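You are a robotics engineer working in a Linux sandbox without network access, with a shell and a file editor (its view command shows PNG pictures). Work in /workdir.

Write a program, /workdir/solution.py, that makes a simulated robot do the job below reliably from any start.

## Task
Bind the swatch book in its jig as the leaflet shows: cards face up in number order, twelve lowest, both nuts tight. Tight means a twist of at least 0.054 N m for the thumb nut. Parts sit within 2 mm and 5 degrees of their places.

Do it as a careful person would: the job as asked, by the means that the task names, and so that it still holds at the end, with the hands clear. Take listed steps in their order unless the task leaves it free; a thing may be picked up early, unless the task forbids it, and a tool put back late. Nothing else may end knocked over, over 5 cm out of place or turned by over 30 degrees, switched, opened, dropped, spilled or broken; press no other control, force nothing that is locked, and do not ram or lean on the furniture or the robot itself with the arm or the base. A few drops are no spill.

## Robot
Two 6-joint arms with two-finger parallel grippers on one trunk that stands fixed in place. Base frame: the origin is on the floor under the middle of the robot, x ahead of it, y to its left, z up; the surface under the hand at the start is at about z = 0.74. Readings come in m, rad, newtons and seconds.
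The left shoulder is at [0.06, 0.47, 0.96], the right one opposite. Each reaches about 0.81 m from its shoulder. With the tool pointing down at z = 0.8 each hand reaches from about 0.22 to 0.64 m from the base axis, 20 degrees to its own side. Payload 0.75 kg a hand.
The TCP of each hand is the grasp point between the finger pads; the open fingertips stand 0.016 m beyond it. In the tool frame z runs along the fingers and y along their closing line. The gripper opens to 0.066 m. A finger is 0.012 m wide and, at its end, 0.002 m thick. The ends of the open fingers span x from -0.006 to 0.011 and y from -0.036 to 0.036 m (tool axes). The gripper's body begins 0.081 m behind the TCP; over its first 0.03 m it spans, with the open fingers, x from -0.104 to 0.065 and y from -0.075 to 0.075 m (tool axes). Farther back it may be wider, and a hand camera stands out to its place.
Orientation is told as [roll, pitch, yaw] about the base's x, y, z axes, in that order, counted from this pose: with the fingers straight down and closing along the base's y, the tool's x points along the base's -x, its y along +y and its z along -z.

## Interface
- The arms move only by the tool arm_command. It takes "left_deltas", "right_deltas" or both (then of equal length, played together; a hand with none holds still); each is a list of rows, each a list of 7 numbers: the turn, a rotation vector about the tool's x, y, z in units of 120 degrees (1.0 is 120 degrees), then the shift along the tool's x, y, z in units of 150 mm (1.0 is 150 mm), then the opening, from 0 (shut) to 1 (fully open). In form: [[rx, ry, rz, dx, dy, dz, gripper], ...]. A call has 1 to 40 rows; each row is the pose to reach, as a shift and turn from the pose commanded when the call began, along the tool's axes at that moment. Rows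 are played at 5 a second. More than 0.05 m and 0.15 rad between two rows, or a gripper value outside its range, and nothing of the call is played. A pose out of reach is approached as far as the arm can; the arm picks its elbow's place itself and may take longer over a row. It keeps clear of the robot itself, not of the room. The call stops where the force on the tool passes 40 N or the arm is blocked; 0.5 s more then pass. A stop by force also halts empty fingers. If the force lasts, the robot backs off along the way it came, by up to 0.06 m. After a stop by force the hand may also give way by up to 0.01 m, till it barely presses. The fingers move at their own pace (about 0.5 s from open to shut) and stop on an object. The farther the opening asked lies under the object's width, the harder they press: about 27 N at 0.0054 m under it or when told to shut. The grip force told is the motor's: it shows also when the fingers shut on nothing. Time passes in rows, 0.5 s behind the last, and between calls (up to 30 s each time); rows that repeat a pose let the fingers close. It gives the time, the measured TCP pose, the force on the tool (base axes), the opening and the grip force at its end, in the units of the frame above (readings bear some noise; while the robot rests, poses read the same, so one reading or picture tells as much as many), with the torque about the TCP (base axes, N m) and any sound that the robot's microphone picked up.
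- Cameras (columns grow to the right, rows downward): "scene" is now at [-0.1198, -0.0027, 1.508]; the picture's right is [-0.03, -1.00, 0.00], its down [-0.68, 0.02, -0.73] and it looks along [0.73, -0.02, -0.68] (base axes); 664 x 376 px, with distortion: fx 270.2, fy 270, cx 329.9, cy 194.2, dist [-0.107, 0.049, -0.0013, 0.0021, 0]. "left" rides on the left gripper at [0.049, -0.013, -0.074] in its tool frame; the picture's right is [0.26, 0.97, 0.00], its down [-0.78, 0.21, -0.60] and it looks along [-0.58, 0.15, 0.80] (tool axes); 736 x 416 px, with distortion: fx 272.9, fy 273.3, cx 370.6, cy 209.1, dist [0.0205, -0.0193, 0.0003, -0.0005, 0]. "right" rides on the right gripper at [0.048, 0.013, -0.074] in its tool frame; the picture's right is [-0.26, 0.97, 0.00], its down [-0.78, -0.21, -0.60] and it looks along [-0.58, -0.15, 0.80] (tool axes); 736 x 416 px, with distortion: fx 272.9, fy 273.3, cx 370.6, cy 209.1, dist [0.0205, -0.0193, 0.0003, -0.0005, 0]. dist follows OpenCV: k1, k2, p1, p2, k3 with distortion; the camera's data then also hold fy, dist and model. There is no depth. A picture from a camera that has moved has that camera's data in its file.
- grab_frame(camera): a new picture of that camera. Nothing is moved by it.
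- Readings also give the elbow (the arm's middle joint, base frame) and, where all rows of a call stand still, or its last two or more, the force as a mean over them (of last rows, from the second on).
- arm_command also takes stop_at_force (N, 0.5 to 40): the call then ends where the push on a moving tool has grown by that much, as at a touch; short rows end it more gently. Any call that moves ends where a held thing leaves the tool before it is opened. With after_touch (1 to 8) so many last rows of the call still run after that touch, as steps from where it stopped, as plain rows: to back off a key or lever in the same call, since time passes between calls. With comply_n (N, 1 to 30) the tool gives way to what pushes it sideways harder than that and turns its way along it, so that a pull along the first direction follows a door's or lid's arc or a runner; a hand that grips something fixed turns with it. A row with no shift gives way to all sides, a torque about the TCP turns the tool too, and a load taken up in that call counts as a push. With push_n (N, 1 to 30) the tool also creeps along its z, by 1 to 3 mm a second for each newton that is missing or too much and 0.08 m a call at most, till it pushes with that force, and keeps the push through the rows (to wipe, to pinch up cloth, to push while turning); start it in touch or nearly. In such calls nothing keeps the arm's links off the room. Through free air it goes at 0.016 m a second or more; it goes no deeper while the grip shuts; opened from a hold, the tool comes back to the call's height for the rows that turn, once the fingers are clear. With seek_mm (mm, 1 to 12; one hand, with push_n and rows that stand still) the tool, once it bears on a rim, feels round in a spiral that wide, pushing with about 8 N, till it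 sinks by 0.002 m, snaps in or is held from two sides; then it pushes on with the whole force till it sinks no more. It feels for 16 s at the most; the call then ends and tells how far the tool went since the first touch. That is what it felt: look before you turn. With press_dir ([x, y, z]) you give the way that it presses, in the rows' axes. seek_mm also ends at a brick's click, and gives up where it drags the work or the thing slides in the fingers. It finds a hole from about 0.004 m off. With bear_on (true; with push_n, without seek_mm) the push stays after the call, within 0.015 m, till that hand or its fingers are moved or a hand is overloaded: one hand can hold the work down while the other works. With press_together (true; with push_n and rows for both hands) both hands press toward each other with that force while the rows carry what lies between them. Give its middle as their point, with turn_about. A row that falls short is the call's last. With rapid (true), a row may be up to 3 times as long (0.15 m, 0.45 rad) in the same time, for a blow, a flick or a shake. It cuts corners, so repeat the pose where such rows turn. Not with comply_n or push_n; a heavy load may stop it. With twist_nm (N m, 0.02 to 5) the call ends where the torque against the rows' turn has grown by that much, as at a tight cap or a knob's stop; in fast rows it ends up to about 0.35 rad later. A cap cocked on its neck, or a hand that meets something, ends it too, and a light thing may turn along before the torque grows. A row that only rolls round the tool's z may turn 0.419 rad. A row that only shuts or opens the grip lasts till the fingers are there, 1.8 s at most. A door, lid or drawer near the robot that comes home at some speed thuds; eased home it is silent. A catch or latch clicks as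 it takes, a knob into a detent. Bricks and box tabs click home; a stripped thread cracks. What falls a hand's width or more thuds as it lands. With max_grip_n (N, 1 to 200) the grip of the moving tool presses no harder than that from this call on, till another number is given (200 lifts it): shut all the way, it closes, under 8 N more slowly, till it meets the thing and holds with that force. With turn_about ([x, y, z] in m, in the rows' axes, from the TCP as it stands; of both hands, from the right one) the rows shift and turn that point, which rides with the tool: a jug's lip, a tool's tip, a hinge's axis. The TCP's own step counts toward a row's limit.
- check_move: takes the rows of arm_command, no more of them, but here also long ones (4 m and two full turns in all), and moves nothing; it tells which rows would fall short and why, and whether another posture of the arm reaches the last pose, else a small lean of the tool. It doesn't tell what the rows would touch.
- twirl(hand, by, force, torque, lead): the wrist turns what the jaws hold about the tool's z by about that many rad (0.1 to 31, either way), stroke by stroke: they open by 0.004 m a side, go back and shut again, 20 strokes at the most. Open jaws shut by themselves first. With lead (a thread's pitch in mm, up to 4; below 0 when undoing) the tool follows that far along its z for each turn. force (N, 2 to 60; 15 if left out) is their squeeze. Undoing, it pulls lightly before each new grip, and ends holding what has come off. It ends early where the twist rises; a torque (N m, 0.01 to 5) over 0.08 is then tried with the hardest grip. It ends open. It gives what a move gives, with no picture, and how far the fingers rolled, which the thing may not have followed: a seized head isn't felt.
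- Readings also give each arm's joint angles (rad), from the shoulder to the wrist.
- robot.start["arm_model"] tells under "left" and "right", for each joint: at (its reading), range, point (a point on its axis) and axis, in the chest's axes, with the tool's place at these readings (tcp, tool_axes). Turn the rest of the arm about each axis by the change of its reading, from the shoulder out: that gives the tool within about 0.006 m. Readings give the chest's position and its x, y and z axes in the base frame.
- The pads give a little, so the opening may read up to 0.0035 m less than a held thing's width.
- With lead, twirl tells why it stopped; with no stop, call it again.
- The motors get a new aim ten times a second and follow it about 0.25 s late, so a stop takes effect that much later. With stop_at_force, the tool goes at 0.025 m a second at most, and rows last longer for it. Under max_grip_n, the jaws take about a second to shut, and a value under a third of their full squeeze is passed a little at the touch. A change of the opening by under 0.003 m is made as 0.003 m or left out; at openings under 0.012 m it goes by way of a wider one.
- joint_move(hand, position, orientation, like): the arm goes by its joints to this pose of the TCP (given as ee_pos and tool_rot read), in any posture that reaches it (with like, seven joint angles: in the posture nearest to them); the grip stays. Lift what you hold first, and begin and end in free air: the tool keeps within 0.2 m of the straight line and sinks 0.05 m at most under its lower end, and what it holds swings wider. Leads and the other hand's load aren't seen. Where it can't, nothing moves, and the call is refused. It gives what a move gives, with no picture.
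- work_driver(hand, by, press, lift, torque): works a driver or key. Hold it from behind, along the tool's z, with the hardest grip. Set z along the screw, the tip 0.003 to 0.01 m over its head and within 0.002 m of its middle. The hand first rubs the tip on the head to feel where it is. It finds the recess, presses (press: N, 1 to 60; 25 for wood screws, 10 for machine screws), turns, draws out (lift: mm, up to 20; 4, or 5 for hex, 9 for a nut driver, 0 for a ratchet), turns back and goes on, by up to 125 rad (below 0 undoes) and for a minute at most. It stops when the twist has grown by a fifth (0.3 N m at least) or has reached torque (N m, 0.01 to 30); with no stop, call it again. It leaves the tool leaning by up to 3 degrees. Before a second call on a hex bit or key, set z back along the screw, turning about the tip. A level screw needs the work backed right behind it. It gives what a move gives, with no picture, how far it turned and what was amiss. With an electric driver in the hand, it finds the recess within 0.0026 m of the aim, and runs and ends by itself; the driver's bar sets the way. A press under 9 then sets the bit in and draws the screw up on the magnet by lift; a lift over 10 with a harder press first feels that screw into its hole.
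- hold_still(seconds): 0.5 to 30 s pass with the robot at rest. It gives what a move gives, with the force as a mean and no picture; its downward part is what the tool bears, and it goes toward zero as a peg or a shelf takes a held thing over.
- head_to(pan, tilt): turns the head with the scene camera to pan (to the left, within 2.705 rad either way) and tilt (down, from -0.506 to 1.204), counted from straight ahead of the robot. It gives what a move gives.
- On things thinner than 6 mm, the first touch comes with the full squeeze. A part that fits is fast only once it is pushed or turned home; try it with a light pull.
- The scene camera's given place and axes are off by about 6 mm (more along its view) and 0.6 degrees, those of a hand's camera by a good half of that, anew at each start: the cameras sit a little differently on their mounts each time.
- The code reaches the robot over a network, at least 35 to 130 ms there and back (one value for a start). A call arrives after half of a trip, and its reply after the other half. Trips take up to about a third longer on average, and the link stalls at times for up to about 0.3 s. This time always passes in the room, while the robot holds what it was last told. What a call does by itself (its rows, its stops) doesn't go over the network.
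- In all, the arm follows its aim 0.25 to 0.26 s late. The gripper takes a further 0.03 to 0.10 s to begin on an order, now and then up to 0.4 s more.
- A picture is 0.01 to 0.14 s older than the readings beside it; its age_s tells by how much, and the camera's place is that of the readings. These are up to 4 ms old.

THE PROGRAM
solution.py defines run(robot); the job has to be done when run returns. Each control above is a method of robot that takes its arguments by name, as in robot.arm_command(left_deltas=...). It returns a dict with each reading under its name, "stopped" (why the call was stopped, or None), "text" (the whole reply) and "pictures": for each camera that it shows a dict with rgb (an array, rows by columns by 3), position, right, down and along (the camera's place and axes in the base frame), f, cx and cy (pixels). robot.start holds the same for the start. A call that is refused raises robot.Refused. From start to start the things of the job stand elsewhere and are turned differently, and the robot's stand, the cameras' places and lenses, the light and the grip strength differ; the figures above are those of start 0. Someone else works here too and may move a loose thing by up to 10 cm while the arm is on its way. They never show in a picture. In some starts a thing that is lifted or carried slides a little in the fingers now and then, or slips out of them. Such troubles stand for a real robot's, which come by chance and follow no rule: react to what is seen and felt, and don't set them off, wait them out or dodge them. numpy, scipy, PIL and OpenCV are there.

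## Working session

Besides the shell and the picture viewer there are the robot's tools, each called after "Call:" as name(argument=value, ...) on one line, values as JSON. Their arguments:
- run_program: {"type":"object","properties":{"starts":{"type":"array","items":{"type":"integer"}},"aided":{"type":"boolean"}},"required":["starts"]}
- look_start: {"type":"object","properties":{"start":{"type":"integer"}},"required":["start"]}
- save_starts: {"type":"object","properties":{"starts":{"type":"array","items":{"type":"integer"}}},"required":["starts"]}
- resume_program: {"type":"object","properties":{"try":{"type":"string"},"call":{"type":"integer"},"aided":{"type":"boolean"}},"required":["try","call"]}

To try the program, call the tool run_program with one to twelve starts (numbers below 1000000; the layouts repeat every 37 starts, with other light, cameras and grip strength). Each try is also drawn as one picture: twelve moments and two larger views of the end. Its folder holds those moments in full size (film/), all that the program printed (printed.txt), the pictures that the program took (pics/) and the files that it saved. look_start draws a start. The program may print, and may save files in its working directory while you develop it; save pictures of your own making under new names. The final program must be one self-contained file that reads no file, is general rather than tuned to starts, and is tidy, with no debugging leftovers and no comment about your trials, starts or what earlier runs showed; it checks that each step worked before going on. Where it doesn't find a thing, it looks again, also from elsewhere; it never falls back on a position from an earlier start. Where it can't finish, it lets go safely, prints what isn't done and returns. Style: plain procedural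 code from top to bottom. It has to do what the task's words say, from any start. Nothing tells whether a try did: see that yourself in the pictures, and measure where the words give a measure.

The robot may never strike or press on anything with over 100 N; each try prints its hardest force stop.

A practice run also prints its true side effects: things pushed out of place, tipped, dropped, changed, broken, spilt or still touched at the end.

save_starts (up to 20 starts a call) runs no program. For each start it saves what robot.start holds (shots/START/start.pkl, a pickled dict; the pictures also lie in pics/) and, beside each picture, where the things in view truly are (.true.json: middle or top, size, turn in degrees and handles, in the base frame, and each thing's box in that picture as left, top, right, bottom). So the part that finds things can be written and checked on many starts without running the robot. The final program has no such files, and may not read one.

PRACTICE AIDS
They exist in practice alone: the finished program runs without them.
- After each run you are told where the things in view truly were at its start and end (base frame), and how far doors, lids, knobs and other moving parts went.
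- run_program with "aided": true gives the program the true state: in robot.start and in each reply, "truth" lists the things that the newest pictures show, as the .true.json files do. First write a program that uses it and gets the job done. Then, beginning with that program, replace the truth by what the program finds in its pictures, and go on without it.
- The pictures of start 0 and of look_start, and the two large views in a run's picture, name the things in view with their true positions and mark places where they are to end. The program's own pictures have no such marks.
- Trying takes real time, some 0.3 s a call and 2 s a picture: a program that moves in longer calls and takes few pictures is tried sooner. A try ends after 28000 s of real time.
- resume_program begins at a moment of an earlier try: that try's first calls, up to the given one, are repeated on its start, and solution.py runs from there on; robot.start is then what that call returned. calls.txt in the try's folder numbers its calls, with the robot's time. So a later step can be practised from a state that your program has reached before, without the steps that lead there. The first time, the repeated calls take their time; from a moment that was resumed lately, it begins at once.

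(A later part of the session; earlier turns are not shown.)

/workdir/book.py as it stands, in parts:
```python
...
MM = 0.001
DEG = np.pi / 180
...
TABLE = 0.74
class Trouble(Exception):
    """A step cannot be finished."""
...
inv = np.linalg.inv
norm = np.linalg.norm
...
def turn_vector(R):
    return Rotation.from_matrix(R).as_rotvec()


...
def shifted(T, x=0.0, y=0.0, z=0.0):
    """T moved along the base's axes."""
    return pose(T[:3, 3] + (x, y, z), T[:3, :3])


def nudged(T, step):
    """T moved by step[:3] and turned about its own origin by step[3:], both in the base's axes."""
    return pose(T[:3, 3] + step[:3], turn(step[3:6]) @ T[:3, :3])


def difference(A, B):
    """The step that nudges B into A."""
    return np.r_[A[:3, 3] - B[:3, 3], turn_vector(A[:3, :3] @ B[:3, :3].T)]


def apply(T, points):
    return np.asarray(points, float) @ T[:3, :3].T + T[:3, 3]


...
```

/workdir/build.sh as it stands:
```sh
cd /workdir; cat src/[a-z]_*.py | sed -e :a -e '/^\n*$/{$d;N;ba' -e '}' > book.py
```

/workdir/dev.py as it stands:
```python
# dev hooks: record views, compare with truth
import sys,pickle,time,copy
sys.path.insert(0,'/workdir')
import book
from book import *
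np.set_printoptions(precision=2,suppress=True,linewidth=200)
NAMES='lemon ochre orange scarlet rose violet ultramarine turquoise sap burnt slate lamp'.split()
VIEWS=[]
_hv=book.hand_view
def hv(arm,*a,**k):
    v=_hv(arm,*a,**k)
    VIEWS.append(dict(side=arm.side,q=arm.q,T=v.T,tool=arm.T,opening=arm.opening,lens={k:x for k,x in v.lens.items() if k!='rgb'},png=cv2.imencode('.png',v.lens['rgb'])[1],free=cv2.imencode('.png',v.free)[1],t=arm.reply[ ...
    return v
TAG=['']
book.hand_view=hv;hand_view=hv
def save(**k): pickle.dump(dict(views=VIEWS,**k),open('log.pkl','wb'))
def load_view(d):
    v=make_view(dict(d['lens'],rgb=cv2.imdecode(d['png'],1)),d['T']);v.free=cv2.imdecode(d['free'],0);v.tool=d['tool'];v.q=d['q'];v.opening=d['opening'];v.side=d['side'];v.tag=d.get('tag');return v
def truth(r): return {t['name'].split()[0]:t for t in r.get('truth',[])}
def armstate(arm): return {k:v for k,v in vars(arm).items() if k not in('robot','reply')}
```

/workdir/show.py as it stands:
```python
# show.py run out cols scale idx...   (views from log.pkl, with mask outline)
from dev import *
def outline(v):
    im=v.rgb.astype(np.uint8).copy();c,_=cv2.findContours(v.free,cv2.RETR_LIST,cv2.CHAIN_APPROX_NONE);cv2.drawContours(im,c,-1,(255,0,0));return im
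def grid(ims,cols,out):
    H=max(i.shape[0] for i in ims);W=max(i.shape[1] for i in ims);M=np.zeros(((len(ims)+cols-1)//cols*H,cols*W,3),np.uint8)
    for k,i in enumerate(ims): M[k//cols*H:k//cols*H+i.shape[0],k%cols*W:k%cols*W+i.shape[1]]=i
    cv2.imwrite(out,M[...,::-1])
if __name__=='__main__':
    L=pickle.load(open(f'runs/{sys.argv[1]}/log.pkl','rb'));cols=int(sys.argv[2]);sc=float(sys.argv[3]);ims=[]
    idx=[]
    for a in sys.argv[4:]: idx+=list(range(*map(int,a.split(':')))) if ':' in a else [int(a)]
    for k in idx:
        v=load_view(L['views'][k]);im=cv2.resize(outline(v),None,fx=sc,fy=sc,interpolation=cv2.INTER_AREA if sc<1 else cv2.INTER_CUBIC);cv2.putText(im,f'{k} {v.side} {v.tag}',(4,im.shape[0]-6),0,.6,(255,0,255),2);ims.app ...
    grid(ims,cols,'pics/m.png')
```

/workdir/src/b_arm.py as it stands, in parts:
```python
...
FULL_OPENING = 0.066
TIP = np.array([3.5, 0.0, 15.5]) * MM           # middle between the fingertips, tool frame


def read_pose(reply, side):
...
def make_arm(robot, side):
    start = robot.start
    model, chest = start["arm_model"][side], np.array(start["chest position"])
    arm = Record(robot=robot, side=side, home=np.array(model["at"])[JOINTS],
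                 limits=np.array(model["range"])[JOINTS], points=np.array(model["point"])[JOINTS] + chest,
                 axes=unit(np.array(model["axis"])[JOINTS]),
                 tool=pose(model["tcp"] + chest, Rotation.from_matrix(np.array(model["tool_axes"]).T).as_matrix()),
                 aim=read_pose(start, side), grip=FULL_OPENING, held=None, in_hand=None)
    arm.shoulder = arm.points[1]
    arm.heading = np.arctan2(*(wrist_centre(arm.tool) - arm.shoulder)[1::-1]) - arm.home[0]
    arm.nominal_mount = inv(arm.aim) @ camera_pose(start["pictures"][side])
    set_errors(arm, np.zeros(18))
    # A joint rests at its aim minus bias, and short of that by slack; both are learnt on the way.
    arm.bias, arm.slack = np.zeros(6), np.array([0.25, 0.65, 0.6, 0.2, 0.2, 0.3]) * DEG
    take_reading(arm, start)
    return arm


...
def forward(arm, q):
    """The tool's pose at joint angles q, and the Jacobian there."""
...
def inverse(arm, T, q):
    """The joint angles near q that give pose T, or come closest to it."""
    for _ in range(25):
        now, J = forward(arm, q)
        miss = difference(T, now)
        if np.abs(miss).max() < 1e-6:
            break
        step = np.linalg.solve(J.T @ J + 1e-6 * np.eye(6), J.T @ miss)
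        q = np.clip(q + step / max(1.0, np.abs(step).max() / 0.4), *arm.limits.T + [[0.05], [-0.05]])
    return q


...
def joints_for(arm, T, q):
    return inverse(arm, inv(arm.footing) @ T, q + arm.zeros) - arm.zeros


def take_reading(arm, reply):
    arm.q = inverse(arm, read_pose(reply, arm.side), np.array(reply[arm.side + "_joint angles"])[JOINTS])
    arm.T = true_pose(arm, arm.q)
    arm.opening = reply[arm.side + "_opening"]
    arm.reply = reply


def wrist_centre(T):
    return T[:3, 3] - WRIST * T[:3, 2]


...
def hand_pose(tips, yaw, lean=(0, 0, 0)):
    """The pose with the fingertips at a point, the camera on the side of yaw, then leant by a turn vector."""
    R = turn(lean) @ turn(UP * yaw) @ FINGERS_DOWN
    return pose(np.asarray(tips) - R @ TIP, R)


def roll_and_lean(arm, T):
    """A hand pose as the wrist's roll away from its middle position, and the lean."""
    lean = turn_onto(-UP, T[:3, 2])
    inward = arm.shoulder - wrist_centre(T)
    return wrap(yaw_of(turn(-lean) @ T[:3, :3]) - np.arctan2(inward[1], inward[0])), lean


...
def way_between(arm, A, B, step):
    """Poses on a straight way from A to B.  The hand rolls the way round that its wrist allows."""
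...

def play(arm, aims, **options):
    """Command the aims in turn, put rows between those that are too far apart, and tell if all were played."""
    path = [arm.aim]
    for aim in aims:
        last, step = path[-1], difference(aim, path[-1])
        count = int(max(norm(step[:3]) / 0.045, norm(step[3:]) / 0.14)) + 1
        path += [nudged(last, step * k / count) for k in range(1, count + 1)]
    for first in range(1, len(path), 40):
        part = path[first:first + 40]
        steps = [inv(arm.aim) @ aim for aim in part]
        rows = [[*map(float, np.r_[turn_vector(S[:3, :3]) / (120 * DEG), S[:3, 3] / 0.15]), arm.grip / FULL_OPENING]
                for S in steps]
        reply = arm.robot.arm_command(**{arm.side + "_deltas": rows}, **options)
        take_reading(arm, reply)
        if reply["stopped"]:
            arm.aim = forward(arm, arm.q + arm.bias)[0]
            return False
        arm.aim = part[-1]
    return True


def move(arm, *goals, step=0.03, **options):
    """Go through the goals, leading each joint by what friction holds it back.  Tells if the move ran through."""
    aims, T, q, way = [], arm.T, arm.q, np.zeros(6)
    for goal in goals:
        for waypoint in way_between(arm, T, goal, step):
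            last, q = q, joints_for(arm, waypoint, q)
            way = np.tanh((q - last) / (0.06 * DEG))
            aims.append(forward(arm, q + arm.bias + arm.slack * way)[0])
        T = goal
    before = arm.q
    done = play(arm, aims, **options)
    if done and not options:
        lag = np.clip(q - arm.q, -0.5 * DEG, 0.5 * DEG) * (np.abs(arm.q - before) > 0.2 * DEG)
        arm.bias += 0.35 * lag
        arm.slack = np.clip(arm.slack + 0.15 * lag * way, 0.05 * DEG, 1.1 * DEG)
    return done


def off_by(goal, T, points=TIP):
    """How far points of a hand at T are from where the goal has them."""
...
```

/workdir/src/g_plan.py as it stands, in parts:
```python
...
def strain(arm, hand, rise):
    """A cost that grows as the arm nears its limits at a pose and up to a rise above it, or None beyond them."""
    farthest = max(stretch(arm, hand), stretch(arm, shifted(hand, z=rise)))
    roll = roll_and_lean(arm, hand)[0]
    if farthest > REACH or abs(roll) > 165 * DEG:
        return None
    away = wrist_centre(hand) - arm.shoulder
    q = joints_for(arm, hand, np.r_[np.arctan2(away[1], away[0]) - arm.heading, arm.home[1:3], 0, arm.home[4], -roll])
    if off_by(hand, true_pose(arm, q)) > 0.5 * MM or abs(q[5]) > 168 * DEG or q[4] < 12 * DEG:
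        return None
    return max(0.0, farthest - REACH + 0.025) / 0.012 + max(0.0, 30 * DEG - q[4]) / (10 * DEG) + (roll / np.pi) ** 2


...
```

View /workdir/pics/m.png

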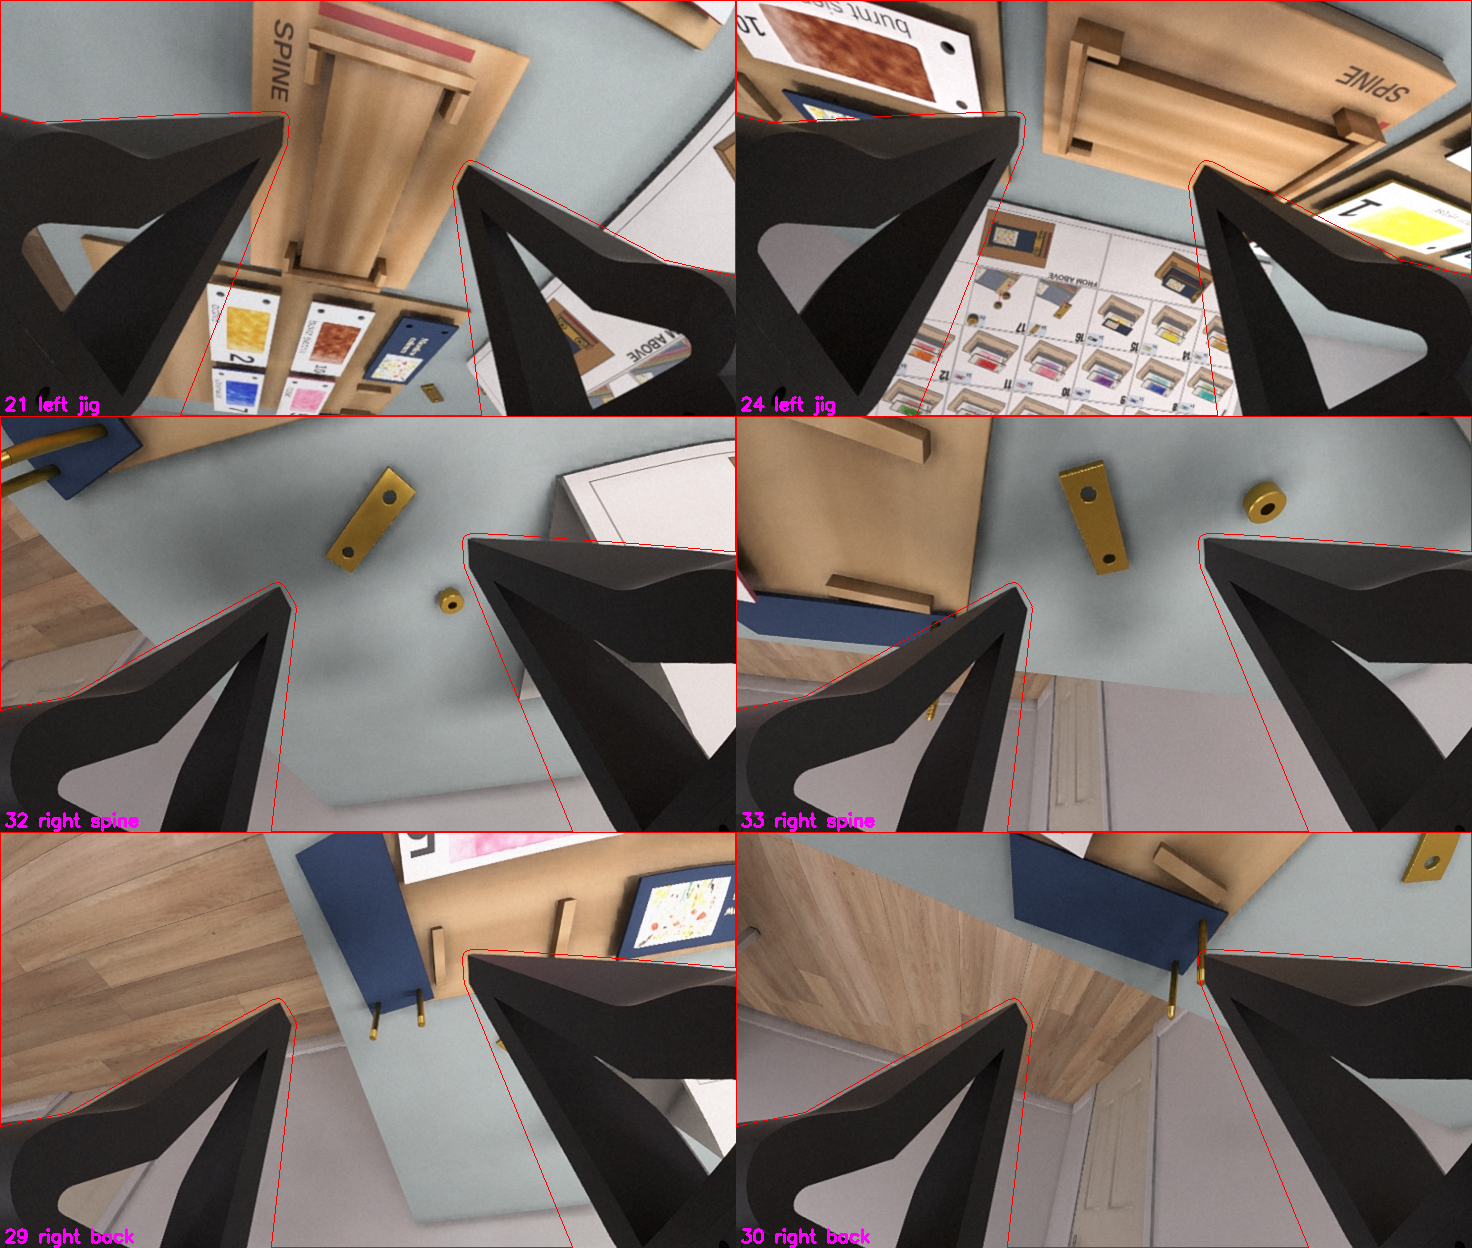

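```bash
cd /workdir; python - <<'E'
import re
s=open('src/b_arm.py').read()
s=s.replace("""    arm.heading = np.arctan2(*(wrist_centre(arm.tool) - arm.shoulder)[1::-1]) - arm.home[0]
""","")
a=s.index('def play(arm')
s=s[:a]+'''def play(arm, aims, **options):
    """Command the aims in turn, with rows put between those that are too far apart."""
    path = [arm.aim]
    for aim in aims:
        last, step = path[-1], difference(aim, path[-1])
        count = int(max(norm(step[:3]) / 0.045, norm(step[3:]) / 0.14)) + 1
        path += [nudged(last, step * k / count) for k in range(1, count + 1)]
    for first in range(1, len(path), 40):
        part = path[first:first + 40]
        steps = [inv(arm.aim) @ aim for aim in part]
        rows = [[*map(float, np.r_[turn_vector(S[:3, :3]) / (120 * DEG), S[:3, 3] / 0.15]), arm.grip / FULL_OPENING]
                for S in steps]
        reply = arm.robot.arm_command(**{arm.side + "_deltas": rows}, **options)
        take_reading(arm, reply)
        arm.aim = part[-1]
        if reply["stopped"]:
            arm.aim = forward(arm, arm.q + arm.bias)[0]
            raise Trouble(f"the {arm.side} arm stopped: {reply['stopped']}")


def move(arm, *goals, step=0.03, free=True):
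    """Go through the goals, leading each joint by what friction holds it back.  Moves in free air teach that lead."""
    aims, T, q, way = [], arm.T, arm.q, np.zeros(6)
    for goal in goals:
        for waypoint in way_between(arm, T, goal, step):
            last, q = q, joints_for(arm, waypoint, q)
            way = np.tanh((q - last) / (0.06 * DEG))
            aims.append(forward(arm, q + arm.bias + arm.slack * way)[0])
        T = goal
    before = arm.q
    play(arm, aims)
    if free:
        lag = np.clip(q - arm.q, -0.5 * DEG, 0.5 * DEG) * (np.abs(arm.q - before) > 0.2 * DEG)
        arm.bias += 0.35 * lag
        arm.slack = np.clip(arm.slack + 0.15 * lag * way, 0.05 * DEG, 1.1 * DEG)


def off_by(goal, T, points=TIP):
    """How far points of something at T are from where the goal has them."""
    return norm(apply(goal, points) - apply(T, points), axis=-1).max()


def settle(arm, goal, tolerance=1.2 * MM, points=TIP, tries=6):
    """Correct the hand's pose until the readings have it at the goal."""
    for _ in range(tries):
        if off_by(goal, arm.T, points) > tolerance:
            move(arm, goal)


def set_grip(arm, opening, force=200):
    arm.grip = float(np.clip(opening, 0, FULL_OPENING))
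    play(arm, [arm.aim], max_grip_n=force)


def aloft(arm, T):
    """T raised until the fingertips, and what they hold, pass over everything."""
    lowest = apply(T, TIP)[2]
    if arm.held:
        lowest = min(lowest, apply(T @ arm.in_hand, corners_of(arm.held.shape))[:, 2].min())
    return shifted(T, z=max(0.0, FREE_AIR - lowest))


def park(arm):
    """Draw the hand up and out of the way of the other arm."""
    rest = hand_pose((0.3, arm.shoulder[1], 0.95), np.pi)
    if norm(rest[:3, 3] - arm.T[:3, 3]) > 0.03:
        move(arm, aloft(arm, arm.T), rest, step=0.04)


def travel(job, arm, goal):
    """Bring a hand to a pose by way of free air, with the other arm parked."""
    for other in job.arms:
        if other is not arm:
            park(other)
    move(arm, aloft(arm, arm.T), aloft(arm, goal), goal)


'''
s=s.replace('''TIP = np.array([3.5, 0.0, 15.5]) * MM           # middle between the fingertips, tool frame
''','''TIP = np.array([3.5, 0.0, 15.5]) * MM           # middle between the fingertips, tool frame
FREE_AIR = TABLE + 0.1                          # over the posts and nuts of the book in its jig
''')
s=s.replace("if np.abs(miss).max() < 1e-6:","if np.abs(miss).max() < 1e-5:")
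open('src/b_arm.py','w').write(s)

s=open('src/g_plan.py').read()
s=s.replace('''    away = wrist_centre(hand) - arm.shoulder
    q = joints_for(arm, hand, np.r_[np.arctan2(away[1], away[0]) - arm.heading, arm.home[1:3], 0, arm.home[4], -roll])
''','''    away, sense = wrist_centre(hand) - arm.shoulder, np.sign(arm.axes[0, 2])
    q = joints_for(arm, hand, np.r_[sense * np.arctan2(away[1], away[0]), arm.home[1:3], 0, arm.home[4], -sense * roll])
''')
open('src/g_plan.py','w').write(s)
E
sh build.sh; cat > t5.py <<'E'
from dev import *
L=pickle.load(open('runs/008_start4/log.pkl','rb'))
st=pickle.load(open('shots/4/start.pkl','rb'))
robot=Record(start=st)
for side in('left','right'):
    arm=make_arm(robot,side);print(side,np.degrees(arm.home),arm.axes[0],arm.axes[5],np.degrees(arm.limits).T)
    for p,yaw,lean in(((.4,0,.77),90,(0,0,0)),((.4,0,.77),90,(-.4*np.sign(arm.shoulder[1]),0,0)),((.3,arm.shoulder[1]*.7,.76),90,(0,0,0)),((.3,arm.shoulder[1]*.7,.76),270,(0,0,0))):
        h=hand_pose(p,yaw*DEG,np.array(lean,float));t=time.time();c=strain(arm,h,.03);print(c,np.degrees(roll_and_lean(arm,h)[0]),time.time()-t)
E
python t5.py; cat t4.py | head -40
```

```text
left [42.07 13.84 84.47  0.08 82.96 41.82] [ 0.  0. -1.] [ 0.02 -0.01  1.  ] [[-175. -104.    2. -175. -105. -175.]
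 [ 175.   70.  178.  175.  126.  175.]]
1.5826559682631816 -35.694220126130126 0.001689910888671875
0.05225818193053707 -41.14808737413443 0.0014812946319580078
0.14558118078126156 -58.96435683624553 0.001430511474609375
0.5227136096762598 119.79342875875246 0.0014600753784179688
right [52.35 19.07 80.32  0.05 81.83 52.04] [0. 0. 1.] [-0.01 -0.02 -1.  ] [[-175. -104.    2. -175. -105. -175.]
 [ 175.   70.  178.  175.  126.  175.]]
1.7255447186240063 -143.9120726137123 0.0012950897216796875
0.5911220951915689 -138.392036924842 0.0014925003051757812
0.5206454723642537 -119.80421069302534 0.001432180404663086
0.14288864384753894 58.95384593227458 0.00144195556640625
from show import *
import glob
def draw(im,v,shape,T,c):
    for e in shape.edges(apply(inv(T),v.T[:3,3])):
        for u in project(v,apply(T,e[:,:3])): cv2.circle(im,tuple(u.round().astype(int)),0,c,-1)
def tpose(t,h):
    return level_pose(*t['centre'][:2],t['centre'][2]+h,np.radians(t['yaw']+180))
if __name__=='__main__':
  col=[[] for _ in range(12)]
  for f in sorted(glob.glob('runs/00[89]_*/log.pkl')):
    L=pickle.load(open(f,'rb'));tr=L['truth'];V=[load_view(d) for d in L['views']];print(f)
    for v in V[2:]:
        for n,T in L['cards'].items():
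            if norm(v.T[:3,3]-T[:3,3])<.35 and not('start4' in f and n==9):
                ft=fit_edges([v],CARD,T,[.01]*3+[.08]*3)
                if ft.support>.9 and ft.seen>.8 and (c:=swatch_colour(v,ft.T)) is not None: col[n-1].append(c)
    for name,shape,z,key in(('jig',JIG,TABLE+JIG_BASE,'binding'),('front',FRONT,ON_RAILS,'front'),('back',BACK,TABLE+.01,'back'),('bar',BAR,TABLE+.012,'spine')):
        good=[];bad=[];t0=time.time()
        for v in V:
            if v.tag!='sweep': continue
            for ch in shape.found_in:
              for i,g in enumerate(find_pattern(v,shape,ch,(*v.T[:2,3],z),.25)[:4]):
                d=[.006]*2+[.001,.005,.005,.1] if name in('jig','front') else [.008]*3+[.15,.15,.1]
                ft=max([fit_edges([v],shape,g@level_pose(0,0,0,a),d) for a in((0,np.pi) if name=='back' else (0,))],key=lambda f:f.support)
                if ft.seen>.5: (good if norm(ft.T[:2,3]-tr[key]['centre'][:2])<.018 else bad).append((round(ft.support,2),ch[0]+str(i)))
        print(' ',name,' '.join(f'{a}{b}' for a,b in sorted(good)[::-1][:6]),'| bad',' '.join(f'{a}{b}' for a,b in sorted(bad)[::-1][:3]),f'{time.time()-t0:.1f}s')
  for c in col: print(len(c),np.median(c,0),np.min(c,0),np.max(c,0))
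```

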